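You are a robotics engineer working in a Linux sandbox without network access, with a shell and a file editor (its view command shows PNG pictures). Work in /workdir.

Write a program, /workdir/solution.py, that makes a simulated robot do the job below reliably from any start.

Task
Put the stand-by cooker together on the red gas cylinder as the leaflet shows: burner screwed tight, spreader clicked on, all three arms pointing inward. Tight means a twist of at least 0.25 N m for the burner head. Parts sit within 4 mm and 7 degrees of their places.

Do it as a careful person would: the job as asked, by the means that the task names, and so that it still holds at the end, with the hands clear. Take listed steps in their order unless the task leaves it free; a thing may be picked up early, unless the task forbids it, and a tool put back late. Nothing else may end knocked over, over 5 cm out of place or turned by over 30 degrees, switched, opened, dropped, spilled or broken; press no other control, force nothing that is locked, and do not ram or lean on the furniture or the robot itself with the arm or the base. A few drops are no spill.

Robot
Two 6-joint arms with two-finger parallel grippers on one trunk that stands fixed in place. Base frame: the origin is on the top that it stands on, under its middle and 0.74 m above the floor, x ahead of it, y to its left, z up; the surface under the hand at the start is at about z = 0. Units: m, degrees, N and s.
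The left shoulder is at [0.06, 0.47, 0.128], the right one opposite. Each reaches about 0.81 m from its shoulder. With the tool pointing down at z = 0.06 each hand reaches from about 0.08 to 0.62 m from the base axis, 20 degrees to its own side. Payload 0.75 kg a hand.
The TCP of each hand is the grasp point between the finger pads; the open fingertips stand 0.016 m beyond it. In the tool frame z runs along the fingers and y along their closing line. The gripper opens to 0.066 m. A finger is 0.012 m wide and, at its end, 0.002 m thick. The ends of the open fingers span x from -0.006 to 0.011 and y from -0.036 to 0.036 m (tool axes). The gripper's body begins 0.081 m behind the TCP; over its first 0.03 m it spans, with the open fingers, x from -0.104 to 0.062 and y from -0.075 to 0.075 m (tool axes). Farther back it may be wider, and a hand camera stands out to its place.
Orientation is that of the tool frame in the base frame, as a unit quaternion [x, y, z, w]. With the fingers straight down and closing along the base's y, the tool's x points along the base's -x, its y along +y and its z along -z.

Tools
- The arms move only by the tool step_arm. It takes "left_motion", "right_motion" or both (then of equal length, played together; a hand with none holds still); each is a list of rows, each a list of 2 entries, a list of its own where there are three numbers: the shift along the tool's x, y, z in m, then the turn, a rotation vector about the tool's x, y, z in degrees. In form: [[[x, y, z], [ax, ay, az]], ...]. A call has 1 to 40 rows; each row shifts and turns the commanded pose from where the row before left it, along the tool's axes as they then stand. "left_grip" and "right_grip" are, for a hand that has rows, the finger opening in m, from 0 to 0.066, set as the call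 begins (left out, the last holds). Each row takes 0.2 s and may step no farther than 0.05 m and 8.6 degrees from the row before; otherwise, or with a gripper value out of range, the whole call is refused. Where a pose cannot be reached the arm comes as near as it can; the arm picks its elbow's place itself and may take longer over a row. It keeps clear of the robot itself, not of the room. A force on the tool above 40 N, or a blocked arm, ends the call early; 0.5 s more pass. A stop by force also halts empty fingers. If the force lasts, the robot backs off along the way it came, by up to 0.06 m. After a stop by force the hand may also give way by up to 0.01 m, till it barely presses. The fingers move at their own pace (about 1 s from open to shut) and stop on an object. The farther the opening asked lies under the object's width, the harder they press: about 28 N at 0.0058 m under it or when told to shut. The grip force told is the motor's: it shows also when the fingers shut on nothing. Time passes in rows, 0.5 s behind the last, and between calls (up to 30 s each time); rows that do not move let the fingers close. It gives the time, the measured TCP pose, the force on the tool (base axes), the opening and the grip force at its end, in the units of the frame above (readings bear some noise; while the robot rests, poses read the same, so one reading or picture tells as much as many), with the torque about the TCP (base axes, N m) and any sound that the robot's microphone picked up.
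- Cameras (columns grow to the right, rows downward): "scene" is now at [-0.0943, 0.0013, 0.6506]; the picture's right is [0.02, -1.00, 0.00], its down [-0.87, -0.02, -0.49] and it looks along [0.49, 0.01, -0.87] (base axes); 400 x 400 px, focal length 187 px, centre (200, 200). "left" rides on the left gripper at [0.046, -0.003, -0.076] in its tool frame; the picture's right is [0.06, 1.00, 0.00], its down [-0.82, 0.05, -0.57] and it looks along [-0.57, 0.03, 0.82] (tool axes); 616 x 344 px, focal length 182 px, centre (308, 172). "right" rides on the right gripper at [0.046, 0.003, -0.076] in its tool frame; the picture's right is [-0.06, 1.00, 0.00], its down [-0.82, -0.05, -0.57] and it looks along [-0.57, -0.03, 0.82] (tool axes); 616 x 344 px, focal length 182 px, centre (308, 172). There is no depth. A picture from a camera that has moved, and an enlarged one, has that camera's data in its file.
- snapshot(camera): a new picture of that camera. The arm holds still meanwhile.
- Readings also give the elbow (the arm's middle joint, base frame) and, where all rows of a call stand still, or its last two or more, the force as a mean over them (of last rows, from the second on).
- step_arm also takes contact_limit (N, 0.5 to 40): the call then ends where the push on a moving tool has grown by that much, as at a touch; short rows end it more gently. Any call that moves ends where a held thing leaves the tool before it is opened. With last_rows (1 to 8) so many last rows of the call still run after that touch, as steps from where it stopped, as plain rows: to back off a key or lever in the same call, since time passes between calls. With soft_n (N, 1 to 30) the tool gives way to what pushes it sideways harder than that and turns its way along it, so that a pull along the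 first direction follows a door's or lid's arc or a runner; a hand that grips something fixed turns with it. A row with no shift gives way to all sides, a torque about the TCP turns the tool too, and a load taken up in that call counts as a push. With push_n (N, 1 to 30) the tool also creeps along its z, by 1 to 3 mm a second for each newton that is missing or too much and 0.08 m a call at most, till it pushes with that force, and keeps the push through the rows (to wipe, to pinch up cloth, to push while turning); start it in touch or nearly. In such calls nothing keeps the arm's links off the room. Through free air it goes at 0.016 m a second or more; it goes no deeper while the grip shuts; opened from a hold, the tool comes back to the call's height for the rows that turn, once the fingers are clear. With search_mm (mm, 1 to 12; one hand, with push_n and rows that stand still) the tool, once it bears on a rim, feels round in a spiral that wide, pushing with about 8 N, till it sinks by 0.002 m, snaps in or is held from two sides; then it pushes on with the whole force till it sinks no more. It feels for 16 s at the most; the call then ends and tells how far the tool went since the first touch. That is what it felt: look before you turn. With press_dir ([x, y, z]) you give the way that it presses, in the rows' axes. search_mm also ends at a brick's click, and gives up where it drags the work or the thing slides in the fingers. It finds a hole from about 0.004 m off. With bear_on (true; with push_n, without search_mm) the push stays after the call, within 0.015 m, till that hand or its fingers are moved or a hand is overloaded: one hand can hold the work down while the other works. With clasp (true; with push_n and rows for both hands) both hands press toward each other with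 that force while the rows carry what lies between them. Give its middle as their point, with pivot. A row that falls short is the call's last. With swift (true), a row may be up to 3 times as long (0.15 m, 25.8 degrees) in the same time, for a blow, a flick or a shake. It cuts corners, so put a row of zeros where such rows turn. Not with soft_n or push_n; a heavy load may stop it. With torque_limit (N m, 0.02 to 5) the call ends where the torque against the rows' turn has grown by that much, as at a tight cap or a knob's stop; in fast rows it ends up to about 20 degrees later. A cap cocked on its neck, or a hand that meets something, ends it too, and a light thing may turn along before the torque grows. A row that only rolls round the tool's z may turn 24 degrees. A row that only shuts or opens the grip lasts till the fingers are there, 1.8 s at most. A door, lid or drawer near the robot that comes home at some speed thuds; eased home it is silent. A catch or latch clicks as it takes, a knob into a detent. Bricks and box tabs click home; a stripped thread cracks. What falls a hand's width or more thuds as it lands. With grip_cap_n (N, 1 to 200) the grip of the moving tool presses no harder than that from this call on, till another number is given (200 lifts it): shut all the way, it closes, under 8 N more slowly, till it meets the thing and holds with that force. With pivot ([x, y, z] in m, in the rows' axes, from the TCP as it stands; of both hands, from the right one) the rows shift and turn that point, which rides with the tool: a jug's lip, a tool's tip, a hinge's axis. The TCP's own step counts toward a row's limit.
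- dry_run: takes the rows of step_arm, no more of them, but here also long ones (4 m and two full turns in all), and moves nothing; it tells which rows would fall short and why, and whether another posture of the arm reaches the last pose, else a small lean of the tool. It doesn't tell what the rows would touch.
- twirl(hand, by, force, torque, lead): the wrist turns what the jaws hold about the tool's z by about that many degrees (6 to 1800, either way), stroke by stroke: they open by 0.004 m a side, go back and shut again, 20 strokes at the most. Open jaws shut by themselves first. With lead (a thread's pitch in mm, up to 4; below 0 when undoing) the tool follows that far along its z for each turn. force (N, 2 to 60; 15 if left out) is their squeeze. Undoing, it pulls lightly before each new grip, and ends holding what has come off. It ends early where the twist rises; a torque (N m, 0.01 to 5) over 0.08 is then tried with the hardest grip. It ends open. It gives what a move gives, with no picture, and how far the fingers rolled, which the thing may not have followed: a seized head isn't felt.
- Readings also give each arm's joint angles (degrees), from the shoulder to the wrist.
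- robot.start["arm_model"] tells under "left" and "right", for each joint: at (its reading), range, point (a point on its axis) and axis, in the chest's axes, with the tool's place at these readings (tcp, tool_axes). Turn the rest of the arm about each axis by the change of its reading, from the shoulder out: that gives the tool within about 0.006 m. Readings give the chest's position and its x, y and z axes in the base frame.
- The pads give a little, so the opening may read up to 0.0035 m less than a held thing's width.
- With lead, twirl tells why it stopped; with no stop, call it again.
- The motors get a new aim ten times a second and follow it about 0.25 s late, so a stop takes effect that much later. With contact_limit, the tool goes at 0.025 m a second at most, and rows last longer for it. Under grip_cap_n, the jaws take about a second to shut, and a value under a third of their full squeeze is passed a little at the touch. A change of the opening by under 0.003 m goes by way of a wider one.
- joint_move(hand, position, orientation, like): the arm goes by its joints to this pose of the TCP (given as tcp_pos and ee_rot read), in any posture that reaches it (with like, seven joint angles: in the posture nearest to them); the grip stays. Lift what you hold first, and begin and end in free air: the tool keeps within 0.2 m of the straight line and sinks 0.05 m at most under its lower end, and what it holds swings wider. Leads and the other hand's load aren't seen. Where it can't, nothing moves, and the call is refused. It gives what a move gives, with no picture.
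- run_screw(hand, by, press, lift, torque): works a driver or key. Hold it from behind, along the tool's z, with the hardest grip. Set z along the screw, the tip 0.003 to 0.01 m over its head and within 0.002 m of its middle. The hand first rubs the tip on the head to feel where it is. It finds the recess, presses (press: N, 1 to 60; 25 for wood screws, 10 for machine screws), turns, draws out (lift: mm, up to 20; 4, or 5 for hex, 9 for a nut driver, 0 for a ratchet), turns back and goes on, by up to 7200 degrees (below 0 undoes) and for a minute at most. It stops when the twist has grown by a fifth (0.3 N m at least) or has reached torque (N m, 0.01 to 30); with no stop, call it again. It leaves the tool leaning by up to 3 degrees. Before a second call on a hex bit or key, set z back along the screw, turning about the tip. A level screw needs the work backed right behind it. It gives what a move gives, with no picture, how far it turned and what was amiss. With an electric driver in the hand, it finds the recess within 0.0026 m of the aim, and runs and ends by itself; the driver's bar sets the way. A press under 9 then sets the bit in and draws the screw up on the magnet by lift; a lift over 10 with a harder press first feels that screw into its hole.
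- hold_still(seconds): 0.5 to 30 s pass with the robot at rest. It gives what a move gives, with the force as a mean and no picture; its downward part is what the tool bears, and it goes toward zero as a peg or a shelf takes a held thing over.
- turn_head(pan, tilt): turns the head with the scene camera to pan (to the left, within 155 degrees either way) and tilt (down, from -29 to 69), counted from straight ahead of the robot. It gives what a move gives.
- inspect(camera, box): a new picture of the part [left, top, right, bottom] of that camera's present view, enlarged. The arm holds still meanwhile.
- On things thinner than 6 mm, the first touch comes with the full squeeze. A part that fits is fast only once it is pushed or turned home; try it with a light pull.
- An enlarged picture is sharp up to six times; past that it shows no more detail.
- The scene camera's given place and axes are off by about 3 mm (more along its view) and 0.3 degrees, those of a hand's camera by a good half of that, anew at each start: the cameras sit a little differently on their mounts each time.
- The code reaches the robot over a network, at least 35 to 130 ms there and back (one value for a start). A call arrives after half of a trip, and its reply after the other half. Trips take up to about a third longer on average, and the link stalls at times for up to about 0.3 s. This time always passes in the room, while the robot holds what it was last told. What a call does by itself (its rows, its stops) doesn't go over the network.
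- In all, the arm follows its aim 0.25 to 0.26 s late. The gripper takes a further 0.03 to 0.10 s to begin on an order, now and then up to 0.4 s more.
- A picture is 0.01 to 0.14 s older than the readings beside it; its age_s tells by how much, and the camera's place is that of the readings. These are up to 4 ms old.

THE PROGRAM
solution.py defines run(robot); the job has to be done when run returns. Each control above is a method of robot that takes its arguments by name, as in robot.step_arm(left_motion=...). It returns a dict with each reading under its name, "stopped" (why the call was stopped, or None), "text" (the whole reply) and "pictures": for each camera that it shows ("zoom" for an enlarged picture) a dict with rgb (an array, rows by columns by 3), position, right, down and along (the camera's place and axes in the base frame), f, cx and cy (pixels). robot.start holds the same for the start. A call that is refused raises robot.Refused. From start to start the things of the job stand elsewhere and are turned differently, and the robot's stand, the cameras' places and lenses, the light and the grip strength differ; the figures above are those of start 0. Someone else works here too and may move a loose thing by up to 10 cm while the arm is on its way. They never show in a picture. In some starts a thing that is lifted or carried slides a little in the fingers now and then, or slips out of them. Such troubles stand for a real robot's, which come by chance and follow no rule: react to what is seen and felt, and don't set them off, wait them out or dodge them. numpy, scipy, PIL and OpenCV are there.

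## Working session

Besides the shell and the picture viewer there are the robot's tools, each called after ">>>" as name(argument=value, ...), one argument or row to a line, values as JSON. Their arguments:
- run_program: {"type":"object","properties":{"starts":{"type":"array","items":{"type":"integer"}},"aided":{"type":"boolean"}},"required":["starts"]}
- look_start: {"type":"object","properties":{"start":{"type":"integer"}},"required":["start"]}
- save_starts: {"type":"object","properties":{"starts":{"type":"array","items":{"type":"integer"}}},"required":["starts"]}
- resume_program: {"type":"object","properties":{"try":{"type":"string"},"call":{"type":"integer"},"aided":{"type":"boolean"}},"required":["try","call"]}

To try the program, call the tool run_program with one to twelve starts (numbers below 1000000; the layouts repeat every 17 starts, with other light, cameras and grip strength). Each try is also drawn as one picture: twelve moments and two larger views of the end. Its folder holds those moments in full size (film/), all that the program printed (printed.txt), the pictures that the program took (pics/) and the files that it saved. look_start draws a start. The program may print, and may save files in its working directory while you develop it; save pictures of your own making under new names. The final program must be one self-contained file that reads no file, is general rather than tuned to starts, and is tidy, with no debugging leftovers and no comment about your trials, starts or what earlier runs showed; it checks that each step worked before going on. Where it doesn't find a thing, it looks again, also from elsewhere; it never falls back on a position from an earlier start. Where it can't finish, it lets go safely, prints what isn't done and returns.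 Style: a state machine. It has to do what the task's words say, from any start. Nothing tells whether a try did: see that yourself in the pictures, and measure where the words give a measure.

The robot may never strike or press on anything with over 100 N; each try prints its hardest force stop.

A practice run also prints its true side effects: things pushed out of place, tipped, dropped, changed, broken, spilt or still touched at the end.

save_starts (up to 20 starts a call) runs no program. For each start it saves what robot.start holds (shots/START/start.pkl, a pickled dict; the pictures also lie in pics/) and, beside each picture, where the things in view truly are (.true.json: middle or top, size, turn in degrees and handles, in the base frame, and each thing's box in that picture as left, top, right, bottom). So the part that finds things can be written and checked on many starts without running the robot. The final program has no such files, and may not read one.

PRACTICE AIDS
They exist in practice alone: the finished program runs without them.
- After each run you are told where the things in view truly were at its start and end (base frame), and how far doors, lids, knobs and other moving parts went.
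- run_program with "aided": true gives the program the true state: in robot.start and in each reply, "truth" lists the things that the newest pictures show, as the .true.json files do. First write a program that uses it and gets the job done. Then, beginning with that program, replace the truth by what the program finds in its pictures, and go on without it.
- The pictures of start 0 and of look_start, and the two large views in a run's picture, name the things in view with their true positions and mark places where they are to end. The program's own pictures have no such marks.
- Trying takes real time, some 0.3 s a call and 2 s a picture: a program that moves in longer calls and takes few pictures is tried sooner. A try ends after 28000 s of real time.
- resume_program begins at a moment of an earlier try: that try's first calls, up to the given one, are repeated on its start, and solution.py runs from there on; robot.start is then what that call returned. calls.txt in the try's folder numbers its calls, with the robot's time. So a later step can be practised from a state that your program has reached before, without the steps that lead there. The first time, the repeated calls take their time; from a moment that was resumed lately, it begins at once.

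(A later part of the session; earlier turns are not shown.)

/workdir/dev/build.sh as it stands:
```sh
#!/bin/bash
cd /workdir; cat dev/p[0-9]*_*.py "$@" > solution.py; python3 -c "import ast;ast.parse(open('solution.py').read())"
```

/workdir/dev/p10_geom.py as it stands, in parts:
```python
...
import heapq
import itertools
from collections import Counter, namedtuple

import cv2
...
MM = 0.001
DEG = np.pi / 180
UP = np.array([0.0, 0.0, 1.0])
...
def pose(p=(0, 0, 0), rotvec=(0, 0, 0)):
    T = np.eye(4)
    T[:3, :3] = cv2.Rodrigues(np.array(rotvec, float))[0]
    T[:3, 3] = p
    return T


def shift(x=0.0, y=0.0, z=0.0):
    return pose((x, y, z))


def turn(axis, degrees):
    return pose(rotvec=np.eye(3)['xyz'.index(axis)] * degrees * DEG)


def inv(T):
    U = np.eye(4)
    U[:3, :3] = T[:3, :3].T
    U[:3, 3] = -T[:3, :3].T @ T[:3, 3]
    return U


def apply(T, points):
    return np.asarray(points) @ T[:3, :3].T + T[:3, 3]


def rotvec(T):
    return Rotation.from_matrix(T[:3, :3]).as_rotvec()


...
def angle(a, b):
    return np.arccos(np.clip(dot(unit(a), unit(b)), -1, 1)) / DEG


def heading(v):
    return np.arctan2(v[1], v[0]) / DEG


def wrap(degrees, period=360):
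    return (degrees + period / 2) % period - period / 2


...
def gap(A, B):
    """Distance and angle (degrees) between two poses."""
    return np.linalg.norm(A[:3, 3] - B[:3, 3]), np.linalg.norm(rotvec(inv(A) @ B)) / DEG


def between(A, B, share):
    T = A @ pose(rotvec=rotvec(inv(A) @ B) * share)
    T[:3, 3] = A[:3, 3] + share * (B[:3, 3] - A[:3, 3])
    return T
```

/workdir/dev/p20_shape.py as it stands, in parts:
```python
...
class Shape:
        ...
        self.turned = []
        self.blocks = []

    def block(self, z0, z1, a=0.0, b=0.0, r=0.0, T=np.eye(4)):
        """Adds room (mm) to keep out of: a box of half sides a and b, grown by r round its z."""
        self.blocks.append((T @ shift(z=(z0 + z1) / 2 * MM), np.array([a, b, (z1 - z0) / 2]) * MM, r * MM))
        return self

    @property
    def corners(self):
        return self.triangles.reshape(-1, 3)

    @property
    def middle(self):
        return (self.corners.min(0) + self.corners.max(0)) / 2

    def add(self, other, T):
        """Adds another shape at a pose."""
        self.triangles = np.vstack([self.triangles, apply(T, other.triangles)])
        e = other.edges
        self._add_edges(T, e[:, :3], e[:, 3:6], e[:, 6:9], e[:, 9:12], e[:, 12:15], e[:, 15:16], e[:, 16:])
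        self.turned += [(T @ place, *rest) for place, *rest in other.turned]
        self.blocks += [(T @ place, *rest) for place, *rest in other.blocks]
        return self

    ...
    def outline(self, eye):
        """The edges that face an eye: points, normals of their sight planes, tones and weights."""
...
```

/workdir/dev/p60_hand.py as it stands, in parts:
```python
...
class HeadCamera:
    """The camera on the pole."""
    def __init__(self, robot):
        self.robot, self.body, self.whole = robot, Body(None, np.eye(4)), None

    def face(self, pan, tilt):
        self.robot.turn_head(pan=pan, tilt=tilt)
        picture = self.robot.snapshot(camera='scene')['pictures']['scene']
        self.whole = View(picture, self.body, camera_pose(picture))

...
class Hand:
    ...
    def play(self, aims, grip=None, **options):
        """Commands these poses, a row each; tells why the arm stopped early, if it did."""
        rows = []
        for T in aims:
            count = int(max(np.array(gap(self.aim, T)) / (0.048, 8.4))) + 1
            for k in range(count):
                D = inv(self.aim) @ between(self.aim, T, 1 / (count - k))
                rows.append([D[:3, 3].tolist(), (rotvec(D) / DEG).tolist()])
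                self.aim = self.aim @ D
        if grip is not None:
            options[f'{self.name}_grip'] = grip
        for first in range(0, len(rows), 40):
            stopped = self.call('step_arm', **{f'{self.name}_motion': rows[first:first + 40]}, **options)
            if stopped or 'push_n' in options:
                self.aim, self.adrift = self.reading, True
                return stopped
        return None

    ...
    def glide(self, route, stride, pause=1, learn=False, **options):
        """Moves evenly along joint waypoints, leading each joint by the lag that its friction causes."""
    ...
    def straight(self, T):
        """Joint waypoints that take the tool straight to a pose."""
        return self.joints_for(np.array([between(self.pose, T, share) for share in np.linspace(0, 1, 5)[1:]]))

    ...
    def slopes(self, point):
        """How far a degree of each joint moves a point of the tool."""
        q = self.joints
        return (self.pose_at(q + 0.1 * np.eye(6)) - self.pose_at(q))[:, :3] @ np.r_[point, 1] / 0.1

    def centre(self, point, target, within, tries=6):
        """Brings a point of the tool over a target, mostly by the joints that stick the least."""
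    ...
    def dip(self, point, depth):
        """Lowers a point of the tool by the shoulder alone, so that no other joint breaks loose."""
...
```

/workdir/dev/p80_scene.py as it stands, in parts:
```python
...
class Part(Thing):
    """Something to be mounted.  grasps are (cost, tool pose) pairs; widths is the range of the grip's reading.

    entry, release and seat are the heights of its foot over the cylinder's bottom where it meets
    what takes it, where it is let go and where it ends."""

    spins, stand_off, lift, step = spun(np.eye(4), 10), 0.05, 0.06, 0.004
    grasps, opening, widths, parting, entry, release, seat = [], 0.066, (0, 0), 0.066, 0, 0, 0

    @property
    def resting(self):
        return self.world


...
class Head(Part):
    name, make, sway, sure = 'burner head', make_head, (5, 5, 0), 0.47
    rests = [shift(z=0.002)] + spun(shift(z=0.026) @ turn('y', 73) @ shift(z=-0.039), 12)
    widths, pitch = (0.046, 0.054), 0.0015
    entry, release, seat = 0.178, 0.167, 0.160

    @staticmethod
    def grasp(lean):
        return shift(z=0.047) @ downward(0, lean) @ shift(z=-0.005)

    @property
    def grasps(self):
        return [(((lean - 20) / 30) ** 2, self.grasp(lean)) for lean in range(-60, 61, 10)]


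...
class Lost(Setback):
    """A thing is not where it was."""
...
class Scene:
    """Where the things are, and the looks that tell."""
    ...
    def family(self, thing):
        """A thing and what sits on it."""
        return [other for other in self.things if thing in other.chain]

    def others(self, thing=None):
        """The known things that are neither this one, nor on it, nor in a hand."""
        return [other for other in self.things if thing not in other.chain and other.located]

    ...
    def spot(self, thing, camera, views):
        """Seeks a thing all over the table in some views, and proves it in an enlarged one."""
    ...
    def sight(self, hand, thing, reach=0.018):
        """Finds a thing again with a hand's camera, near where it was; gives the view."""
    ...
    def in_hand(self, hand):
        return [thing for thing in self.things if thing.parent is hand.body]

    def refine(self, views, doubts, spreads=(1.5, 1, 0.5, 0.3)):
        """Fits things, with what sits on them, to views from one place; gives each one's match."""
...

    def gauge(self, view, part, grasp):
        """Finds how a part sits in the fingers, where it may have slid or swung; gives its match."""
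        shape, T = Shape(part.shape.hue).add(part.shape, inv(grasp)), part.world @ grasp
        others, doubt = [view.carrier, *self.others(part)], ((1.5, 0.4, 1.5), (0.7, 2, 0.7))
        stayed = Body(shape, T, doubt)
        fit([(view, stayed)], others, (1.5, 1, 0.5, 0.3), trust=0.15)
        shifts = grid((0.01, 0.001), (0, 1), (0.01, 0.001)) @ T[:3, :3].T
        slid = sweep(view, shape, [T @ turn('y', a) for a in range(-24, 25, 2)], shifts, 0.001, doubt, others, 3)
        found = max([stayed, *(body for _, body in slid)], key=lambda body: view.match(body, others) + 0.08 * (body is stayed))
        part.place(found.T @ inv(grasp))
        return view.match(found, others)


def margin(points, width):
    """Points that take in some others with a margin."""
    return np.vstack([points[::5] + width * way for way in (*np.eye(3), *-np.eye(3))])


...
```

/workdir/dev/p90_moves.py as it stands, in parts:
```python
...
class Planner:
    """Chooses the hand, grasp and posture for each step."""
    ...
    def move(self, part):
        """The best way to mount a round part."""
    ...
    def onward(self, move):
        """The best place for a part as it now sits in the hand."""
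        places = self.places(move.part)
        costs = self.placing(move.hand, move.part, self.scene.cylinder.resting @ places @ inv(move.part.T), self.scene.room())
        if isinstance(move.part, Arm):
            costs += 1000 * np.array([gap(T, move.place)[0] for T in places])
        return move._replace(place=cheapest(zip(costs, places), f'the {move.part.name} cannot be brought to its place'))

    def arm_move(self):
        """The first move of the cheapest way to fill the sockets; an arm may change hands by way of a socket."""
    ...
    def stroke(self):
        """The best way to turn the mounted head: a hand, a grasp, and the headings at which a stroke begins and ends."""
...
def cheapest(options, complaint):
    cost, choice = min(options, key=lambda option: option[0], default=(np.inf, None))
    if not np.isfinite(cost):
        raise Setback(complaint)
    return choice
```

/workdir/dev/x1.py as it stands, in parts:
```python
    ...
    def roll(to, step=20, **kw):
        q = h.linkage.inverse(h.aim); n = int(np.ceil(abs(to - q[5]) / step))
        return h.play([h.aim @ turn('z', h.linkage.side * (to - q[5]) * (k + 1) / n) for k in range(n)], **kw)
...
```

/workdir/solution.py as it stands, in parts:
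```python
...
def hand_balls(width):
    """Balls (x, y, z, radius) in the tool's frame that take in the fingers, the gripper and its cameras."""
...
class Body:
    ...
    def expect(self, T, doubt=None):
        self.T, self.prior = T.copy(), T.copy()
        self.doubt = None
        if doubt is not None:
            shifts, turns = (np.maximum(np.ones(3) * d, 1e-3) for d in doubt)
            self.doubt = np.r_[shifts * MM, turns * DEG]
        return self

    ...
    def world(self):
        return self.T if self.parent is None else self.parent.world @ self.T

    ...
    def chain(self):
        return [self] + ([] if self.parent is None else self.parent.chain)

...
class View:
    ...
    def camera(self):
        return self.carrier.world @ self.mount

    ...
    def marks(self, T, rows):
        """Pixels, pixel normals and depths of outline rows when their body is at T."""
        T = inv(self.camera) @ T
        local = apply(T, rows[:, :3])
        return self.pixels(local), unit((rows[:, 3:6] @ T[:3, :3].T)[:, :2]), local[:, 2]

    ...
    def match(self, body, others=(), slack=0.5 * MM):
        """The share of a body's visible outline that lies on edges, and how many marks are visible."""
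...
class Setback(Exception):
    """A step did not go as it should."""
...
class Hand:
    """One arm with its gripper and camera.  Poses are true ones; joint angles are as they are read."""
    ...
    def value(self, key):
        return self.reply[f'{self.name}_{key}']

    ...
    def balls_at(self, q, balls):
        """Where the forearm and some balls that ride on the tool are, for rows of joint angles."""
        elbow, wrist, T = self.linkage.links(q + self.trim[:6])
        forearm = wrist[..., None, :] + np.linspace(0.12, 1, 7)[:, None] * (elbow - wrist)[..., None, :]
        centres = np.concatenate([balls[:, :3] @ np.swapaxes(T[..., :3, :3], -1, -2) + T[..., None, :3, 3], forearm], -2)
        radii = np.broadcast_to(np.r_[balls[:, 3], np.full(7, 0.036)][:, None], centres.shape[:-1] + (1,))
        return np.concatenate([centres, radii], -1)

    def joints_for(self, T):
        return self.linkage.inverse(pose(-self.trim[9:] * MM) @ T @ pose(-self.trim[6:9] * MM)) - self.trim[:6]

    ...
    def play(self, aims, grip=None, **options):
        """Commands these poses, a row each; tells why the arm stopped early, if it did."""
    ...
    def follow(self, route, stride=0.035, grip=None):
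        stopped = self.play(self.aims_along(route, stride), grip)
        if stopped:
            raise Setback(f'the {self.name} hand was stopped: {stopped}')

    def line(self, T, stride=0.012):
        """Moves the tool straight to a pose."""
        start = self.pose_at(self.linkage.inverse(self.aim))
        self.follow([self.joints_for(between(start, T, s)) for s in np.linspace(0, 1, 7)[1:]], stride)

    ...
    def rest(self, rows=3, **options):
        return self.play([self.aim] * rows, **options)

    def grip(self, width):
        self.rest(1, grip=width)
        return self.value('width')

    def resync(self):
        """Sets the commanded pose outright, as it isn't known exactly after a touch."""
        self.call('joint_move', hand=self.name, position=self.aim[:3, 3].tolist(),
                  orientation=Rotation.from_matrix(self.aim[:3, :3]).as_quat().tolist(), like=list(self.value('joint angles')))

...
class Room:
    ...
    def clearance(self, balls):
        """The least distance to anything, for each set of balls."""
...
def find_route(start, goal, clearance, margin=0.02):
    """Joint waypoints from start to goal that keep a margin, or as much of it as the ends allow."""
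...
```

```bash
cd /workdir/dev; cat > p95_job.py <<'EOF'
# ---------------------------------------------------------------------------- the job

class Job:
    """The state machine.  Each state is a method that gives the next state; a setback leads to recover."""

    HEAD_ANGLES = [(8, 55), (25, 50), (-10, 62)]
    DITHER = np.array([(0, 0), (0, 0), (1, 0), (-1, 0), (0, 1), (0, -1), (1.5, 1.5), (-1.5, -1.5), (1.5, -1.5), (-1.5, 1.5)]) * MM
    TIGHT, PATIENCE = 0.5, 8

    def __init__(self, robot):
        self.robot, self.scene, self.camera = robot, Scene(), HeadCamera(robot)
        self.hands = [Hand(robot, name) for name in ('right', 'left')]
        self.planner = Planner(self.scene, self.hands)
        self.hand, self.move, self.trouble = self.hands[0], None, None
        self.calibrated, self.tight, self.clicked = [], False, False
        self.setbacks = Counter()

    def run(self):
        state = self.survey
        while state:
            try:
                state = state()
            except (Setback, self.robot.Refused) as trouble:
                print(f'{state.__name__}: {trouble}')
                self.trouble, step = trouble, (self.undone + [None])[0]
                self.setbacks[step] += 1
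                state = None if state == self.give_up else self.recover if self.setbacks[step] <= self.PATIENCE else self.give_up
        print('Not done: ' + ', '.join(self.undone) if self.undone else 'The cooker is put together.')

    @property
    def undone(self):
        scene = self.scene
        steps = [('wind shield on the stud', scene.shield in scene.mounted), ('burner head on the stud', scene.head in scene.mounted),
                 ('burner head screwed tight', self.tight), ('flame spreader clicked on', scene.spreader in scene.mounted)]
        steps += [(f'arm {k + 1} in its socket', k < sum(arm in scene.mounted for arm in scene.arms)) for k in range(3)]
        return [name for name, done in steps if not done]

    # ---- getting about

    def travel(self, goal, grip=None):
        """Takes the working hand, with what it holds, through free air to a posture."""
        hand, room = self.hand, self.scene.room()
        balls = np.vstack([hand_balls(max(hand.value('width'), grip or 0))]
                          + [np.pad(apply(part.T, part.shape.skin), ((0, 0), (0, 1))) for part in self.scene.in_hand(hand)])
        route = find_route(hand.joints, goal, lambda q: room.clearance(hand.balls_at(q, balls)))
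        if hand.adrift:
            hand.resync()
        hand.follow(route, grip=grip)

    def park(self):
        if not self.hand.parked:
            self.travel(Hand.PARK)
            self.hand.parked = True

    def use(self, hand):
        if hand is not self.hand:
            self.park()
            self.hand = hand

    def withdraw(self, opening, distance):
        """Lets go and draws the hand back along its fingers."""
        self.hand.grip(opening)
        self.hand.line(self.hand.pose @ shift(z=-distance), 0.012)

    # ---- finding things

    def survey(self):
        """Seeks all loose things with the head's camera."""
        scene = self.scene
        for hand in sorted(self.hands, key=lambda hand: hand is not self.hand)[::1]:
            self.use(hand)
            self.park()
        for angles in np.roll(self.HEAD_ANGLES, -sum(self.setbacks.values()) // 3 * 0, axis=0).tolist():
            self.camera.face(*angles)
            tiles = [self.camera.view(points) for points in Scene.TILES]
            for thing in scene.things:
                if thing.parent is None:
                    scene.spot(thing, self.camera, tiles)
            if scene.cylinder.known and scene.holder.known and scene.leaflet.known:
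                break
        if not scene.cylinder.known:
            raise Setback('the cylinder was not found')
        return self.calibrate

    def calibrate(self):
        """Learns each hand's errors from four unlike views of the cylinder."""
        cylinder = self.scene.cylinder
        for hand in self.hands:
            if hand in self.calibrated:
                continue
            self.use(hand)
            options, chosen, looks = self.planner.views(hand, apply(cylinder.T, [0, 0, 0.14]), 0.22), [], []
            for _ in range(min(4, len(options))):
                chosen.append(max(options, key=lambda o: min([np.linalg.norm(o[1] - c[1]) for c in chosen], default=0) / 30 - o[0]))
            for _, q, _ in sorted(chosen, key=lambda option: option[1][5]):
                self.travel(q, 0.066)
                looks.append((hand.view(), hand.joints))
            if hand.calibrate(looks, cylinder) > 4:
                raise Setback(f'the {hand.name} hand could not be calibrated')
            self.calibrated.append(hand)
        return self.choose

    def search(self, thing):
        """Seeks a thing with the hands' cameras: first behind the cylinder, then all over the table."""
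        behind = self.scene.cylinder.T[:3, 3] * 1.6 + 0.05 * UP
        for point in [behind, *itertools.product((0.45, 0.2), (0.25, 0.0, -0.2), (0.05,))]:
            options = [(o[0] + 3 * (1 - o[2][2]), (hand, o[1])) for hand in self.hands for o in self.planner.views(hand, np.array(point), 0.26)]
            if options:
                hand, q = cheapest(options, '')
                self.use(hand)
                self.travel(q)
                if self.scene.spot(thing, hand, [hand.view()]):
                    return
        raise Setback(f'the {thing.name} was not found')

    # ---- the steps

    def choose(self):
        """Goes to the leaflet's first step that isn't done."""
        scene = self.scene
        if scene.in_hand(self.hand):
            return self.carry
        if scene.head in scene.mounted and not self.tight:
            return self.screw
        loose = [part for part in (scene.shield, scene.head, scene.spreader, *scene.arms) if part not in scene.mounted]
        if not loose:
            return self.finish
        if not loose[0].located:
            self.search(loose[0].chain[-1])
        self.move = self.planner.arm_move() if loose[0] in scene.arms else self.planner.move(loose[0])
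        return self.pick

    def approach(self, part, grasp, focus):
        """Brings the open fingers round a part; focus is the part, or the thing that it sits on."""
        hand = self.hand
        self.travel(hand.joints_for(part.world @ grasp @ shift(z=-part.stand_off)), part.opening)
        self.scene.sight(hand, focus)
        hand.line(part.world @ grasp @ shift(z=-part.stand_off), 0.012)
        for back in (0.022, 0.0):
            hand.line(part.world @ grasp @ shift(z=-back), contact_limit=12)
            self.behold(part, focus)
        for _ in range(2):
            if gap(hand.pose, part.world @ grasp)[0] > 2 * MM:
                hand.centre(np.zeros(3), (part.world @ grasp)[:3, 3], 1.0 * MM)
                self.behold(part, focus)

    def behold(self, part, focus):
        """Checks from close by where a part is."""
        view = self.hand.view(margin(apply(part.world, part.shape.corners), 0.025 if focus is not part else 0.008))
        self.scene.refine([view], {focus: (2, np.minimum(focus.sway, 1.0) + 0.3)}, (2.5, 1.5, 1, 0.5))
        if self.scene.match(view, part) < 0.4:
            raise Lost(focus)

    def close_on(self, part):
        if not part.widths[0] < self.hand.grip(0) < part.widths[1]:
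            raise Setback(f'the fingers did not get hold of the {part.name}')

    def pick(self):
        hand, part, spin, grasp, _ = self.move
        self.use(hand)
        self.approach(part, spin @ grasp, part.chain[-1])
        self.close_on(part)
        up = (part.world[:3, 2] if part.parent else UP) * part.lift
        off = inv(hand.pose) @ part.world @ spin @ grasp
        part.place(hand.pose @ pose(off[:3, 3] * [1, 0, 1], rotvec(off) * [0, 1, 0]) @ inv(grasp), hand.body)
        if part in self.scene.mounted:
            self.scene.mounted.remove(part)
        hand.line(pose(up) @ hand.pose, 0.01)
        self.gauge()
        return self.carry

    def gauge(self):
        """Checks that the part is in the fingers, and how."""
        hand, part = self.move[:2]
        if not part.widths[0] < hand.value('width') < part.widths[1]:
            raise Setback(f'the {part.name} is no longer held')
        view = hand.view(margin(apply(part.world, part.shape.corners), 0.012))
        if self.scene.gauge(view, part, self.move.grasp) < 0.3:
            raise Setback(f'the {part.name} is not seen in the fingers')

    def holding_at(self, height):
        """The tool pose that has the held part over its place, with its foot at a height on the cylinder."""
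        return self.scene.cylinder.world @ self.move.place @ shift(z=height) @ inv(self.move.part.T)

    def carry(self):
        self.move = self.planner.onward(self.move)
        self.travel(self.hand.joints_for(self.holding_at(self.move.part.entry + HOVER)))
        self.gauge()
        self.scene.sight(self.hand, self.scene.cylinder)
        return self.mate

    def look(self):
        """Where the held part's foot is, counted from its place and from the cylinder's bottom."""
        hand, part, scene = self.hand, self.move.part, self.scene
        place = scene.cylinder.world @ self.move.place
        view = hand.view(margin(np.vstack([apply(part.world, part.shape.corners), apply(place, [[0, 0, 0.15]])]), 0.02))
        held, base = scene.refine([view], {part: (0.5, 0.5), scene.cylinder: (1.5, 0.3)})
        if base < 0.3:
            raise Lost(scene.cylinder)
        if held < 0.3:
            raise Setback(f'the {part.name} has moved in the fingers')
        return (inv(scene.cylinder.world @ self.move.place) @ part.world)[:3, 3]

    def mate(self):
        """Sets the part on with light pecks, till it is seen to have entered."""
        hand, part, rise = self.hand, self.move.part, 2.5 * MM
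        for offset in self.DITHER:
            hand.line(self.holding_at(part.entry + 3 * rise), 0.006)
            foot = self.look()
            for _ in range(4):
                sinking = hand.slopes(part.T[:3, 3])[1]
                target = apply(self.scene.cylinder.world @ self.move.place, [*offset, part.entry]) + sinking / sinking[2] * rise
                miss = target - part.world[:3, 3]
                if np.linalg.norm(miss[:2]) < 0.5 * MM and abs(miss[2]) < 1.5 * MM:
                    break
                hand.centre(part.T[:3, 3], target, 0.3 * MM)
                foot = self.look()
            hand.dip(part.T[:3, 3], foot[2] - part.entry + 4.5 * MM)
            if self.look()[2] < part.entry - 2.2 * MM:
                return self.click if part is self.scene.spreader else self.lower
            hand.line(shift(z=3 * rise) @ hand.pose, 0.006)
            self.gauge()
        raise Setback(f'the {part.name} would not go in')

    def lower(self):
        """Lowers the part that has entered, as far as it goes."""
        hand, part = self.hand, self.move.part
        for _ in range(3):
            hand.glide(hand.straight(self.holding_at(part.release)), 0.004, pause=3, contact_limit=10)
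            if self.look()[2] < part.release + 3 * MM:
                return self.release
        raise Setback(f'the {part.name} sticks on its way down')

    def click(self):
        hand = self.hand
        for force in (14, 19, 25):
            hand.rest(12, push_n=force, press_dir=(-UP @ hand.pose[:3, :3]).tolist())
            if re.search('snap|click', hand.reply['text']):
                return self.release
        raise Setback('the flame spreader did not click')

    def release(self):
        part, place = self.move.part, self.move.place
        height = min((inv(self.scene.cylinder.world) @ part.world)[2, 3], part.release)
        part.place(self.scene.cylinder.world @ place @ shift(z=height if part is self.scene.head else part.seat), self.scene.cylinder)
        self.withdraw(part.parting, part.stand_off)
        return self.check

    def check(self):
        """Sees that the part sits in its place."""
        hand, part, scene = self.hand, self.move.part, self.scene
        views = [scene.sight(hand, scene.cylinder), hand.view(margin(apply(part.world, part.shape.corners), 0.015))]
        seen = scene.refine(views, {part: ((1, 1, 3), (2, 2, 1)), scene.cylinder: (1, 0.3)}, (3, 2, 1, 0.5))[0]
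        off = inv(self.move.place) @ part.T
        if seen < 0.35:
            part.parent, part.known = None, False
            raise Setback(f'the {part.name} is not in its place')
        if np.linalg.norm(off[:2, 3]) > 3 * MM or off[2, 3] > max(part.seat, part.rests_at) + 3 * MM or angle(off[:3, 2], UP) > 6:
            raise Setback(f'the {part.name} does not sit right')
        part.expect(self.move.place @ shift(z=off[2, 3] if part is scene.head else part.seat))
        scene.mounted.append(part)
        return self.choose

    def screw(self):
        """Turns the burner head clockwise, stroke by stroke, till it resists."""
        scene, head = self.scene, self.scene.head
        hand, grasp, first, last = self.planner.stroke()
        self.use(hand)
        head.expect(turn('z', -heading(scene.cylinder.T[:3, 0])) @ shift(z=head.T[2, 3]))
        self.approach(head, turn('z', first) @ grasp, scene.cylinder)
        for _ in range(int(2600 / (first - last)) + 1):
            self.close_on(head)
            start = hand.pose
            stopped = hand.glide(self.arc(start, last - first, 1.0), 0.03, pause=2, torque_limit=0.2)
            if stopped and 'torque' not in stopped:
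                raise Setback(f'the {hand.name} hand was stopped: {stopped}')
            turned = wrap(heading(hand.pose[:3, 1]) - heading(start[:3, 1]) - (last - first) / 2) + (last - first) / 2
            head.expect(shift(z=max(head.T[2, 3] + head.pitch * turned / 360, head.seat) - head.T[2, 3]) @ head.T)
            if stopped and self.tighten():
                self.withdraw(head.opening, head.stand_off)
                self.tight = True
                return self.choose
            hand.grip(head.opening)
            hand.follow(self.arc(hand.pose, -turned, 0.0), 0.03)
            self.behold(head, scene.cylinder)
            spin = turn('z', first - heading(head.world[:3, 0]))
            hand.line(head.world @ spin @ grasp, 0.004)
        raise Setback('the burner head does not get tight')

    def arc(self, start, degrees, lead):
        """Joint waypoints that swing the tool round the cylinder's axis."""
        C = self.scene.cylinder.world
        swings = np.linspace(0, degrees, int(abs(degrees) / 10) + 2)[1:]
        return self.hand.joints_for(np.array([C @ shift(z=lead * (self.scene.head.pitch * a / 360 - MM)) @ turn('z', a) @ inv(C) @ start for a in swings]))

    def tighten(self):
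        """Turns on in small steps; tells whether the head has come tight."""
        hand, C = self.hand, self.scene.cylinder.world
        for _ in range(14):
            if hand.play([C @ turn('z', -2) @ inv(C) @ hand.aim] * 4):
                return False
            if hand.twist > self.TIGHT:
                return True
        return False

    # ---- ends and setbacks

    def finish(self):
        self.park()

    def recover(self):
        """Gets the hand clear, with its part if it still has it, and looks at everything anew."""
        hand, scene = self.hand, self.scene
        self.planner.shunned.append((hand, hand.joints))
        if isinstance(self.trouble, Lost):
            self.trouble.thing.known = False
        for part in scene.in_hand(hand):
            if not part.widths[0] < hand.value('width') < part.widths[1]:
                part.parent, part.known = None, False
        low = hand.pose[2, 3] < 0.3 and not hand.parked
        if scene.in_hand(hand):
            if low:
                hand.glide(hand.straight(shift(z=0.045) @ hand.pose), 0.01, pause=3)
        elif low:
            hand.grip(min(0.066, max(hand.value('width') + 0.012, 0.02)))
            hand.glide(hand.straight(hand.pose @ shift(z=-0.06)), 0.01, pause=3)
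        return self.survey

    def give_up(self):
        self.park()


def run(robot):
    Job(robot).run()
EOF
python3 - <<'EOF'
s=open('p10_geom.py').read()
s=s.replace('import itertools\n','import itertools\nimport re\n')
open('p10_geom.py','w').write(s)
s=open('p20_shape.py').read()
s=s.replace('''    def add(self, other, T):''','''    @property
    def skin(self):
        """Points spread over the solid's edges."""
        return self.edges[np.unique(np.round(self.edges[:, :3] / 0.012), axis=0, return_index=True)[1], :3]

    def add(self, other, T):''')
open('p20_shape.py','w').write(s)
s=open('p80_scene.py').read()
s=s.replace('''    def gauge(self, view''','''    def match(self, view, thing):
        return view.match(thing, [view.carrier, *self.family(thing), *self.others()])

    def gauge(self, view''')
s=s.replace("    entry, release, seat = 0.178, 0.167, 0.160\n","    entry, release, seat, rests_at = 0.178, 0.167, 0.160, 0.167\n")
s=s.replace("= [], 0.066, (0, 0), 0.066, 0, 0, 0\n","= [], 0.066, (0, 0), 0.066, 0, 0, 0\n    rests_at = 0\n")
open('p80_scene.py','w').write(s)
EOF
cat > xlog.py <<'EOF'


# ======== dev logging (not part of the final program)
import pickle, time, traceback, functools
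np.set_printoptions(precision=1, suppress=True, linewidth=200)
LOG = None
JOB = [None]
NCALL = [0]
def log(*a):
    global LOG
    if LOG is None: LOG = open('log.txt', 'w')
    print(*a, file=LOG, flush=True)
def v6(T): return np.r_[T[:3, 3] / MM, rotvec(T) / DEG]
NV = [0]
def show(view, bodies, name=''):
    im = cv2.resize(view.rgb, None, fx=1.3, fy=1.3, interpolation=cv2.INTER_CUBIC)
    for i, b in enumerate(bodies):
        rows = view.outline(b, [*bodies, view.carrier])
        for p in view.marks(b.world, rows)[0]:
            q = p * 1.3 - 0.5
            if np.abs(q).max() < 1e4: cv2.circle(im, (int(q[0] * 16), int(q[1] * 16)), 13, [(0, 255, 0), (0, 255, 255), (255, 0, 255), (255, 255, 0)][i % 4], -1, cv2.LINE_AA, 4)
    NV[0] += 1
    cv2.imwrite(f'v{NV[0]:03d}_{name.replace(" ", "")}.jpg', im[..., ::-1], [cv2.IMWRITE_JPEG_QUALITY, 85])
    return f'v{NV[0]:03d}'
def snap(view, name):
    sc = JOB[0].scene
    tag = show(view, [t for t in sc.things if t.located or t.parent is not None and t.parent.parent is None and not isinstance(t.parent, Thing)], name)
    pickle.dump(dict(rgb=cv2.imencode('.png', view.rgb)[1], f=view.f, c=view.centre, carrier=view.carrier.world, mount=view.mount, width=JOB[0].hand.value('width'),
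                     things=[(t.world, t.located, sc.things.index(t.parent) if t.parent in sc.things else None if t.parent is None else 'hand') for t in sc.things],
                     grasp=JOB[0].move and JOB[0].move.grasp), open(f'{tag}.pkl', 'wb'))
    return tag
def patch(cls, name):
    def deco(f):
        old = getattr(cls, name)
        @functools.wraps(old)
        def new(self, *a, **k): return f(old, self, *a, **k)
        setattr(cls, name, new)
    return deco
class Counting:
    def __init__(self, robot): self._r = robot
    def __getattr__(self, n):
        f = getattr(self._r, n)
        if n in ('start', 'Refused') or not callable(f): return f
        def g(**k):
            NCALL[0] += 1
            r = f(**k)
            if 'truth' in r:
                for t in r['truth']: TRUTH[t['name']] = t
            return r
        return g
TRUTH = {}
@patch(Hand, 'call')
def _(old, h, control, **k):
    r = old(h, control, **k)
    extra = [l for l in h.reply['text'].split('\n') if 'heard' in l or 'push' in l or 'felt' in l]
    opts = {a: b for a, b in k.items() if a in ('contact_limit', 'torque_limit', 'push_n') or 'grip' in a}
    log(f"      #{NCALL[0]} {h.name[0]} {control[:4]}{len(k.get(h.name + '_motion', []))} {opts or ''} t={h.reply['t']:.0f} p={h.pose[:3, 3] / MM} F={np.array(h.value('ft_force'))} tw={h.twist:.2f} w={h.value('width') / MM:.1f} {(r or '')[:90]} {extra or ''}")
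    return r
for _n in 'survey calibrate search choose pick carry mate lower click release check screw tighten finish recover give_up'.split():
    if hasattr(Job, _n):
        @patch(Job, _n)
        def _(old, job, *a, n=_n):
            m = job.move
            log(f"== {n} #{NCALL[0]} t={max(h.reply['t'] for h in job.hands):.0f} real={time.time() - T0[0]:.0f}" + (f" {m.hand.name} {m.part.name} grasp{v6(m.grasp)} place{v6(m.place)}" if n in ('pick', 'mate') else ''))
            try: return old(job, *a)
            except Exception as e:
                log('!!', n, repr(e) if isinstance(e, Setback) else traceback.format_exc()); raise
@patch(Scene, 'spot')
def _(old, sc, thing, camera, views):
    r = old(sc, thing, camera, views); log('  spot', thing.name, r, v6(thing.world)); return r
_sweep = sweep
def sweep(view, shape, poses, shifts, step, *a, **k):
    t = time.time(); r = _sweep(view, shape, poses, shifts, step, *a, **k)
    log(f'     sweep {len(poses)}x{len(shifts)} {time.time() - t:.1f}s', [(round(float(m), 2), (b.T[:3, 3] / MM).round().tolist()) for m, b in r[:3]]); LASTVIEW[0] = view
    return r
LASTVIEW = [None]
_orient = orient
def orient(view, body, *a, **k):
    T = view.carrier.T; r = _orient(view, body, *a, **k); log('   orient', round(r, 2), v6(inv(T) @ view.carrier.T), show(view, [body, view.carrier], 'orient')); return r
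@patch(Hand, 'calibrate')
def _(old, h, looks, body):
    r = old(h, looks, body); log('  calibrated', h.name, round(r, 1), h.trim, 'mount', v6(h.mount @ inv(h.read_mount))); return r
@patch(Scene, 'sight')
def _(old, sc, hand, thing, *a, **k):
    T = thing.world
    try: return old(sc, hand, thing, *a, **k)
    finally: log('  sight', thing.name, v6(thing.world), 'moved', (thing.world - T)[:3, 3] / MM, snap(LASTVIEW[0], 'sight_' + thing.name))
@patch(Scene, 'refine')
def _(old, sc, views, doubts, *a, **k):
    before = [t.T for t in doubts]; r = old(sc, views, doubts, *a, **k)
    log('  refine', [f'{t.name[:8]} {m:.2f} {v6(inv(B) @ t.T)}' for t, B, m in zip(doubts, before, r)], snap(views[-1], 'refine')); return r
@patch(Scene, 'match')
def _(old, sc, view, thing):
    r = old(sc, view, thing); log('    match', thing.name, round(r, 2)); return r
@patch(Scene, 'gauge')
def _(old, sc, view, part, grasp):
    T = part.T @ grasp; r = old(sc, view, part, grasp); log('  gauge', round(r, 2), v6(T), '->', v6(part.T @ grasp), snap(view, 'gauge')); return r
@patch(Job, 'look')
def _(old, job):
    r = old(job); log('  LOOK', r / MM, 'tilt', v6(inv(job.scene.cylinder.world @ job.move.place) @ job.move.part.world)[3:]); return r
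T0 = [0]
def run(robot):
    T0[0] = time.time(); JOB[0] = job = Job(Counting(robot))
    try: job.run()
    finally: log('END', job.undone, dict(job.setbacks), f'real={time.time() - T0[0]:.0f} calls={NCALL[0]}')
EOF
./build.sh dev/xlog.py; wc -l ../solution.py
```

```text
1802 ../solution.py
```

>>> run_program(
  starts=[15],
  aided=true,
)

```text
start 15: the program crashed; ended at 41 s after 10 calls; force stops 0; side effects: none; picture: runs/020_start15/film.png
truly, at the start (base frame, m): small gas cylinder middle [0.227, 0.068, 0.089], turned -91.0 degrees; wind shield middle [0.102, 0.261, 0.017], turned -86.0 degrees; pot support arm middle [0.122, -0.119, 0.073], turned -89.0 degrees; pot support arm middle [0.177, -0.118, 0.073], turned -89.0 degrees; pot support arm middle [0.232, -0.117, 0.073], turned -89.0 degrees; burner head middle [0.375, 0.171, 0.032], turned 52.0 degrees; flame spreader middle [0.277, 0.246, 0.014], turned 105.0 degrees; burner board middle [0.344, 0.231, 0.011], turned -87.0 degrees; arm holder middle [0.177, -0.122, 0.026], turned -89.0 degrees; stand-by cooker leaflet middle [0.537, 0.095, 0.133], turned -90.0 degrees; fresh quail egg middle [0.2, -0.255, 0.023], turned 139.0 degrees; fresh quail egg middle [0.15, -0.255, 0.023], turned 127.0 degrees; fresh quail egg middle [0.2, -0.305, 0.023], turned -177.0 degrees; upper egg tier middle [0.345, -0.295, 0.01], turned -90.0 degrees; fresh quail egg middle [0.15, -0.305, 0.023], turned 49.0 degrees; pulp egg holder middle [0.175, -0.305, 0.007], turned -90.0 degrees
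truly, at the end (base frame, m): small gas cylinder middle [0.227, 0.068, 0.089], turned -91.0 degrees; wind shield middle [0.102, 0.261, 0.017], turned -86.0 degrees; pot support arm middle [0.122, -0.119, 0.073], turned -89.0 degrees; pot support arm middle [0.177, -0.118, 0.073], turned -89.0 degrees; pot support arm middle [0.232, -0.117, 0.073], turned -89.0 degrees; burner head middle [0.375, 0.171, 0.032], turned 52.0 degrees; flame spreader middle [0.277, 0.246, 0.014], turned 105.0 degrees; fresh quail egg middle [0.2, -0.355, 0.023], turned -147.0 degrees; egg rack base middle [0.24, -0.51, 0.016], turned -90.0 degrees; fresh quail egg middle [0.15, -0.355, 0.023], turned 5.0 degrees; napkin middle [0.321, 0.456, 0.017], its own corners [[0.394, 0.546, 0.005], [0.231, 0.554, 0.005], [0.228, 0.359, 0.005], [0.42, 0.359, 0.031]], 43% lying open; fresh quail egg middle [0.2, -0.305, 0.023], turned -177.0 degrees; fresh quail egg middle [0.15, -0.305, 0.023], turned 49.0 degrees; pulp egg holder middle [0.175, -0.305, 0.007], turned -90.0 degrees; washing tray middle [0.323, 0.555, 0.02], turned -90.0 degrees; fresh quail egg middle [0.2, -0.255, 0.023], turned 139.0 degrees
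Traceback (most recent call last):
  File "solution.py", line 1801, in run
    try: job.run()
         ~~~~~~~^^
  File "solution.py", line 1385, in run
    state = state()
  File "solution.py", line 1733, in new
    def new(self, *a, **k): return f(old, self, *a, **k)
                                   ~^^^^^^^^^^^^^^^^^^^^
  File "solution.py", line 1762, in _
    try: return old(job, *a)
                ~~~^^^^^^^^^
  File "solution.py", line 1441, in survey
    scene.spot(thing, self.camera, tiles)
    ~~~~~~~~~~^^^^^^^^^^^^^^^^^^^^^^^^^^^
  File "solution.py", line 1733, in new
    def new(self, *a, **k): return f(old, self, *a, **k)
                                   ~^^^^^^^^^^^^^^^^^^^^
  File "solution.py", line 1767, in _
    r = old(sc, thing, camera, views); log('  spot', thing.name, r, v6(thing.world)); return r
  File "solution.py", line 1176, in spot
    guesses = [guess for view in views for guess in sweep(view, shape, thing.rests, places, thing.step, doubt, others)]
                                                    ~~~~~^^^^^^^^^^^^^^^^^^^^^^^^^^^^^^^^^^^^^^^^^^^^^^^^^^^^^^^^^^^^^
  File "solution.py", line 1770, in sweep
    t = time.time(); r = _sweep(view, shape, poses, shifts, step, *a, **k)
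                         ~~~~~~^^^^^^^^^^^^^^^^^^^^^^^^^^^^^^^^^^^^^^^^^^^
  File "solution.py", line 633, in sweep
    results.append((view.likeness(body, others), body))
                    ~~~~~~~~~~~~~^^^^^^^^^^^^^^
  File "solution.py", line 508, in likeness
    local = apply(inv(self.camera) @ other.world, other.shape.triangles)
                                                  ^^^^^^^^^^^^^^^^^^^^^
AttributeError: 'NoneType' object has no attribute 'triangles'
```

```bash
cd /workdir/dev; sed -i 's/self.robot, self.body, self.whole = robot, Body(None, np.eye(4)), None/self.robot, self.body, self.whole = robot, Body(Shape(), np.eye(4)), None/' p60_hand.py; ./build.sh dev/xlog.py
```

```text
(no output)
```

>>> run_program(
  starts=[15],
  aided=true,
)

```text
start 15: the program crashed; ended at 53 s after 13 calls; force stops 0; side effects: none; picture: runs/021_start15/film.png
truly, at the start (base frame, m): small gas cylinder middle [0.227, 0.068, 0.089], turned -91.0 degrees; wind shield middle [0.102, 0.261, 0.017], turned -86.0 degrees; pot support arm middle [0.122, -0.119, 0.073], turned -89.0 degrees; pot support arm middle [0.177, -0.118, 0.073], turned -89.0 degrees; pot support arm middle [0.232, -0.117, 0.073], turned -89.0 degrees; burner head middle [0.375, 0.171, 0.032], turned 52.0 degrees; flame spreader middle [0.277, 0.246, 0.014], turned 105.0 degrees; burner board middle [0.344, 0.231, 0.011], turned -87.0 degrees; arm holder middle [0.177, -0.122, 0.026], turned -89.0 degrees; stand-by cooker leaflet middle [0.537, 0.095, 0.133], turned -90.0 degrees; fresh quail egg middle [0.2, -0.255, 0.023], turned 139.0 degrees; fresh quail egg middle [0.15, -0.255, 0.023], turned 127.0 degrees; fresh quail egg middle [0.2, -0.305, 0.023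], turned -177.0 degrees; upper egg tier middle [0.345, -0.295, 0.01], turned -90.0 degrees; fresh quail egg middle [0.15, -0.305, 0.023], turned 49.0 degrees; pulp egg holder middle [0.175, -0.305, 0.007], turned -90.0 degrees
truly, at the end (base frame, m): small gas cylinder middle [0.227, 0.068, 0.089], turned -91.0 degrees; wind shield middle [0.102, 0.261, 0.017], turned -86.0 degrees; pot support arm middle [0.122, -0.119, 0.073], turned -89.0 degrees; pot support arm middle [0.177, -0.118, 0.073], turned -89.0 degrees; pot support arm middle [0.232, -0.117, 0.073], turned -89.0 degrees; burner head middle [0.375, 0.171, 0.032], turned 52.0 degrees; flame spreader middle [0.277, 0.246, 0.014], turned 105.0 degrees; fresh quail egg middle [0.2, -0.355, 0.023], turned -147.0 degrees; egg rack base middle [0.24, -0.51, 0.016], turned -90.0 degrees; fresh quail egg middle [0.15, -0.355, 0.023], turned 5.0 degrees; napkin middle [0.321, 0.456, 0.017], its own corners [[0.394, 0.546, 0.005], [0.231, 0.554, 0.005], [0.228, 0.359, 0.005], [0.42, 0.359, 0.031]], 43% lying open; fresh quail egg middle [0.2, -0.305, 0.023], turned -177.0 degrees; fresh quail egg middle [0.15, -0.305, 0.023], turned 49.0 degrees; pulp egg holder middle [0.175, -0.305, 0.007], turned -90.0 degrees; washing tray middle [0.323, 0.555, 0.02], turned -90.0 degrees; fresh quail egg middle [0.2, -0.255, 0.023], turned 139.0 degrees
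Traceback (most recent call last):
  File "solution.py", line 1801, in run
    try: job.run()
         ~~~~~~~^^
  File "solution.py", line 1385, in run
    state = state()
  File "solution.py", line 1733, in new
    def new(self, *a, **k): return f(old, self, *a, **k)
                                   ~^^^^^^^^^^^^^^^^^^^^
  File "solution.py", line 1762, in _
    try: return old(job, *a)
                ~~~^^^^^^^^^
  File "solution.py", line 1459, in calibrate
    self.travel(q, 0.066)
    ~~~~~~~~~~~^^^^^^^^^^
  File "solution.py", line 1411, in travel
    hand.follow(route, grip=grip)
    ~~~~~~~~~~~^^^^^^^^^^^^^^^^^^
  File "solution.py", line 900, in follow
    stopped = self.glide(route, stride, pause, **options)
  File "solution.py", line 890, in glide
    stopped = self.play(aims + aims[-1:] * pause, **options)
  File "solution.py", line 846, in play
    count = int(max(np.array(gap(self.aim, T)) / (0.048, 8.4))) + 1
                             ~~~^^^^^^^^^^^^^
  File "solution.py", line 89, in gap
    return np.linalg.norm(A[:3, 3] - B[:3, 3]), np.linalg.norm(rotvec(inv(A) @ B)) / DEG
                                                               ~~~~~~^^^^^^^^^^^^
  File "solution.py", line 51, in rotvec
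    return Rotation.from_matrix(T[:3, :3]).as_rotvec()
           ~~~~~~~~~~~~~~~~~~~~^^^^^^^^^^^
  File "scipy/spatial/transform/_rotation.pyx", line 1143, in scipy.spatial.transform._rotation.Rotation.from_matrix
ValueError: Non-positive determinant (left-handed or null coordinate frame) in rotation matrix 0: [[ 7.1e+16  3.9e+16 -5.9e+16]
 [ 2.8e+16  1.5e+16 -2.3e+16]
 [-5.3e+16 -2.9e+16  4.4e+16]].
```

```bash
cd /workdir/dev; python3 - <<'EOF'
s=open('p60_hand.py').read()
s=s.replace('''                D = inv(self.aim) @ between(self.aim, T, 1 / (count - k))
                rows.append([D[:3, 3].tolist(), (rotvec(D) / DEG).tolist()])
                self.aim = self.aim @ D
''','''                D = inv(self.aim) @ between(self.aim, T, 1 / (count - k))
                rows.append([D[:3, 3].tolist(), (rotvec(D) / DEG).tolist()])
                self.aim = self.aim @ pose(D[:3, 3], rotvec(D))
''')
open('p60_hand.py','w').write(s)
s=open('xlog.py').read()
s=s.replace("    try: job.run()\n","    try: job.run()\n    except Exception: log(traceback.format_exc()); print('CRASH', traceback.format_exc()[-300:])\n")
open('xlog.py','w').write(s)
EOF
./build.sh dev/xlog.py; cut -c1-220 ../runs/021_start15/log.txt
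```

```text
== survey #0 t=0 real=0
      #1 r join0  t=1 p=[280.9 -69.7 268.8] F=[-1.8 -4.2 -0.4] tw=0.01 w=65.9  
      #2 r step17  t=5 p=[ 198.3 -458.6  327.4] F=[1.8 0.6 3. ] tw=-0.07 w=65.9  
      #3 l join0  t=6 p=[317.  156.  271.5] F=[ 0.6 -1.3  2.5] tw=-0.03 w=66.2  
      #4 l step15  t=9 p=[199.5 457.8 330.6] F=[ 3.5 -0.8  3.4] tw=0.03 w=66.2  
     sweep 11x4017 0.8s [(0.75, [449.0, 103.0, -0.0]), (0.55, [449.0, 74.0, -0.0]), (0.54, [499.0, 95.0, -0.0])]
  spot leaflet True [448.6 103.2  -0.    0.1   3.8  -0.7]
     sweep 24x14746 4.1s [(0.59, [229.0, 75.0, 0.0]), (0.37, [231.0, 75.0, 0.0]), (0.33, [230.0, 75.0, 0.0])]
     sweep 24x14746 6.0s [(0.6, [230.0, 75.0, 0.0]), (0.38, [231.0, 75.0, 0.0]), (0.34, [230.0, 75.0, 0.0])]
     sweep 24x441 1.6s [(0.72, [229.0, 75.0, -0.0]), (0.72, [229.0, 75.0, -0.0]), (0.43, [230.0, 75.0, -0.0])]
  spot cylinder True [229.3  75.   -0.    0.3  -0.   -0.4]
     sweep 60x13437 12.5s [(0.27, [416.0, 147.0, 0.0]), (0.22, [447.0, 100.0, -0.0]), (0.21, [339.0, 79.0, 0.0])]
     sweep 60x13437 13.6s [(0.74, [181.0, -131.0, 0.0]), (0.51, [125.0, -132.0, -0.0]), (0.5, [236.0, -130.0, 0.0])]
     sweep 60x441 2.1s [(0.75, [181.0, -131.0, 0.0]), (0.75, [181.0, -132.0, 0.0]), (0.46, [175.0, -130.0, 0.0])]
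  spot arm holder True [ 180.5 -131.3    0.     0.3   -0.5   91.2]
     sweep 1x19494 1.2s [(0.72, [104.0, 268.0, 0.0]), (0.7, [104.0, 268.0, -0.0]), (0.68, [104.0, 269.0, 0.0])]
     sweep 1x19494 1.1s [(0.35, [174.0, -269.0, 0.0]), (0.32, [172.0, -310.0, -0.0]), (0.26, [344.0, -262.0, -0.0])]
     sweep 1x441 0.5s [(0.84, [103.0, 269.0, -0.0]), (0.82, [103.0, 269.0, 0.0]), (0.63, [105.0, 269.0, 0.0])]
  spot wind shield True [103.2 268.5  -0.   -0.1   0.8   0. ]
     sweep 31x18586 2.5s [(0.72, [376.0, 178.0, 2.0]), (0.56, [425.0, 197.0, 16.0]), (0.46, [410.0, 219.0, 7.0])]
     sweep 31x18586 2.2s [(0.68, [376.0, 178.0, 2.0]), (0.53, [435.0, 194.0, 18.0]), (0.46, [451.0, 199.0, 17.0])]
     sweep 31x441 0.9s [(0.64, [376.0, 178.0, 2.0]), (0.38, [411.0, 221.0, 2.0]), (0.37, [358.0, 173.0, 13.0])]
  spot burner head True [376.4 178.3   2.    0.4   0.1  -0. ]
     sweep 1x32751 1.3s [(0.93, [282.0, 255.0, 4.0]), (0.93, [282.0, 255.0, 4.0]), (0.89, [282.0, 255.0, 4.0])]
     sweep 1x32751 1.3s [(0.32, [157.0, -296.0, 4.0]), (0.26, [147.0, -252.0, 4.0]), (0.24, [341.0, -291.0, 4.0])]
     sweep 1x441 0.5s [(0.92, [282.0, 255.0, 4.0]), (0.79, [284.0, 255.0, 4.0]), (0.65, [282.0, 255.0, 4.0])]
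  spot flame spreader True [281.8 254.8   4.    0.5   1.8   0. ]
== calibrate #13 t=9 real=79
!! calibrate Traceback (most recent call last):
  File "solution.py", line 1762, in _
    try: return old(job, *a)
                ~~~^^^^^^^^^
  File "solution.py", line 1459, in calibrate
    self.travel(q, 0.066)
    ~~~~~~~~~~~^^^^^^^^^^
  File "solution.py", line 1411, in travel
    hand.follow(route, grip=grip)
    ~~~~~~~~~~~^^^^^^^^^^^^^^^^^^
  File "solution.py", line 900, in follow
    stopped = self.glide(route, stride, pause, **options)
  File "solution.py", line 890, in glide
    stopped = self.play(aims + aims[-1:] * pause, **options)
  File "solution.py", line 846, in play
    count = int(max(np.array(gap(self.aim, T)) / (0.048, 8.4))) + 1
                             ~~~^^^^^^^^^^^^^
  File "solution.py", line 89, in gap
    return np.linalg.norm(A[:3, 3] - B[:3, 3]), np.linalg.norm(rotvec(inv(A) @ B)) / DEG
                                                               ~~~~~~^^^^^^^^^^^^
  File "solution.py", line 51, in rotvec
    return Rotation.from_matrix(T[:3, :3]).as_rotvec()
           ~~~~~~~~~~~~~~~~~~~~^^^^^^^^^^^
  File "scipy/spatial/transform/_rotation.pyx", line 1143, in scipy.spatial.transform._rotation.Rotation.from_matrix
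ValueError: Non-positive determinant (left-handed or null coordinate frame) in rotation matrix 0: [[ 7.1e+16  3.9e+16 -5.9e+16]
 [ 2.8e+16  1.5e+16 -2.3e+16]
 [-5.3e+16 -2.9e+16  4.4e+16]].

END ['wind shield on the stud', 'burner head on the stud', 'burner head screwed tight', 'flame spreader clicked on', 'arm 1 in its socket', 'arm 2 in its socket', 'arm 3 in its socket'] {} real=79 calls=13
```

>>> run_program(
  starts=[15],
  aided=true,
)

```text
start 15: the program ran to its end; ended at 207 s after 59 calls; force stops 0; side effects: cs shield is still touched; picture: runs/022_start15/film.png
truly, at the start (base frame, m): small gas cylinder middle [0.227, 0.068, 0.089], turned -91.0 degrees; wind shield middle [0.102, 0.261, 0.017], turned -86.0 degrees; pot support arm middle [0.122, -0.119, 0.073], turned -89.0 degrees; pot support arm middle [0.177, -0.118, 0.073], turned -89.0 degrees; pot support arm middle [0.232, -0.117, 0.073], turned -89.0 degrees; burner head middle [0.375, 0.171, 0.032], turned 52.0 degrees; flame spreader middle [0.277, 0.246, 0.014], turned 105.0 degrees; burner board middle [0.344, 0.231, 0.011], turned -87.0 degrees; arm holder middle [0.177, -0.122, 0.026], turned -89.0 degrees; stand-by cooker leaflet middle [0.537, 0.095, 0.133], turned -90.0 degrees; fresh quail egg middle [0.2, -0.255, 0.023], turned 139.0 degrees; fresh quail egg middle [0.15, -0.255, 0.023], turned 127.0 degrees; fresh quail egg middle [0.2, -0.305, 0.023], turned -177.0 degrees; upper egg tier middle [0.345, -0.295, 0.01], turned -90.0 degrees; fresh quail egg middle [0.15, -0.305, 0.023], turned 49.0 degrees; pulp egg holder middle [0.175, -0.305, 0.007], turned -90.0 degrees
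truly, at the end (base frame, m): small gas cylinder middle [0.227, 0.068, 0.089], turned -91.0 degrees; wind shield middle [0.31, 0.092, 0.197], turned 103.0 degrees; pot support arm middle [0.122, -0.119, 0.073], turned -89.0 degrees; pot support arm middle [0.177, -0.118, 0.073], turned -89.0 degrees; pot support arm middle [0.232, -0.117, 0.073], turned -89.0 degrees; burner head middle [0.375, 0.171, 0.032], turned 52.0 degrees; flame spreader middle [0.277, 0.246, 0.014], turned 105.0 degrees; stand-by cooker leaflet middle [0.537, 0.095, 0.133], turned -90.0 degrees; burner board middle [0.344, 0.231, 0.011], turned -87.0 degrees; fresh quail egg middle [0.2, -0.355, 0.023], turned -147.0 degrees; egg rack base middle [0.24, -0.51, 0.016], turned -90.0 degrees; fresh quail egg middle [0.15, -0.355, 0.023], turned 5.0 degrees; fresh quail egg middle [0.2, -0.305, 0.023], turned -177.0 degrees; fresh quail egg middle [0.15, -0.305, 0.023], turned 49.0 degrees; pulp egg holder middle [0.175, -0.305, 0.007], turned -90.0 degrees; fresh quail egg middle [0.2, -0.255, 0.023], turned 139.0 degrees
mate: the cylinder is not where it was
CRASH  "solution.py", line 1170, in spot
    shape, others, doubt = self.whole(thing), [camera.body, *self.others(thing)], ((4, 4, 0), thing.sway)
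                                                                                              ^^^^^^^^^^
AttributeError: 'Body' object has no attribute 'sway'
```

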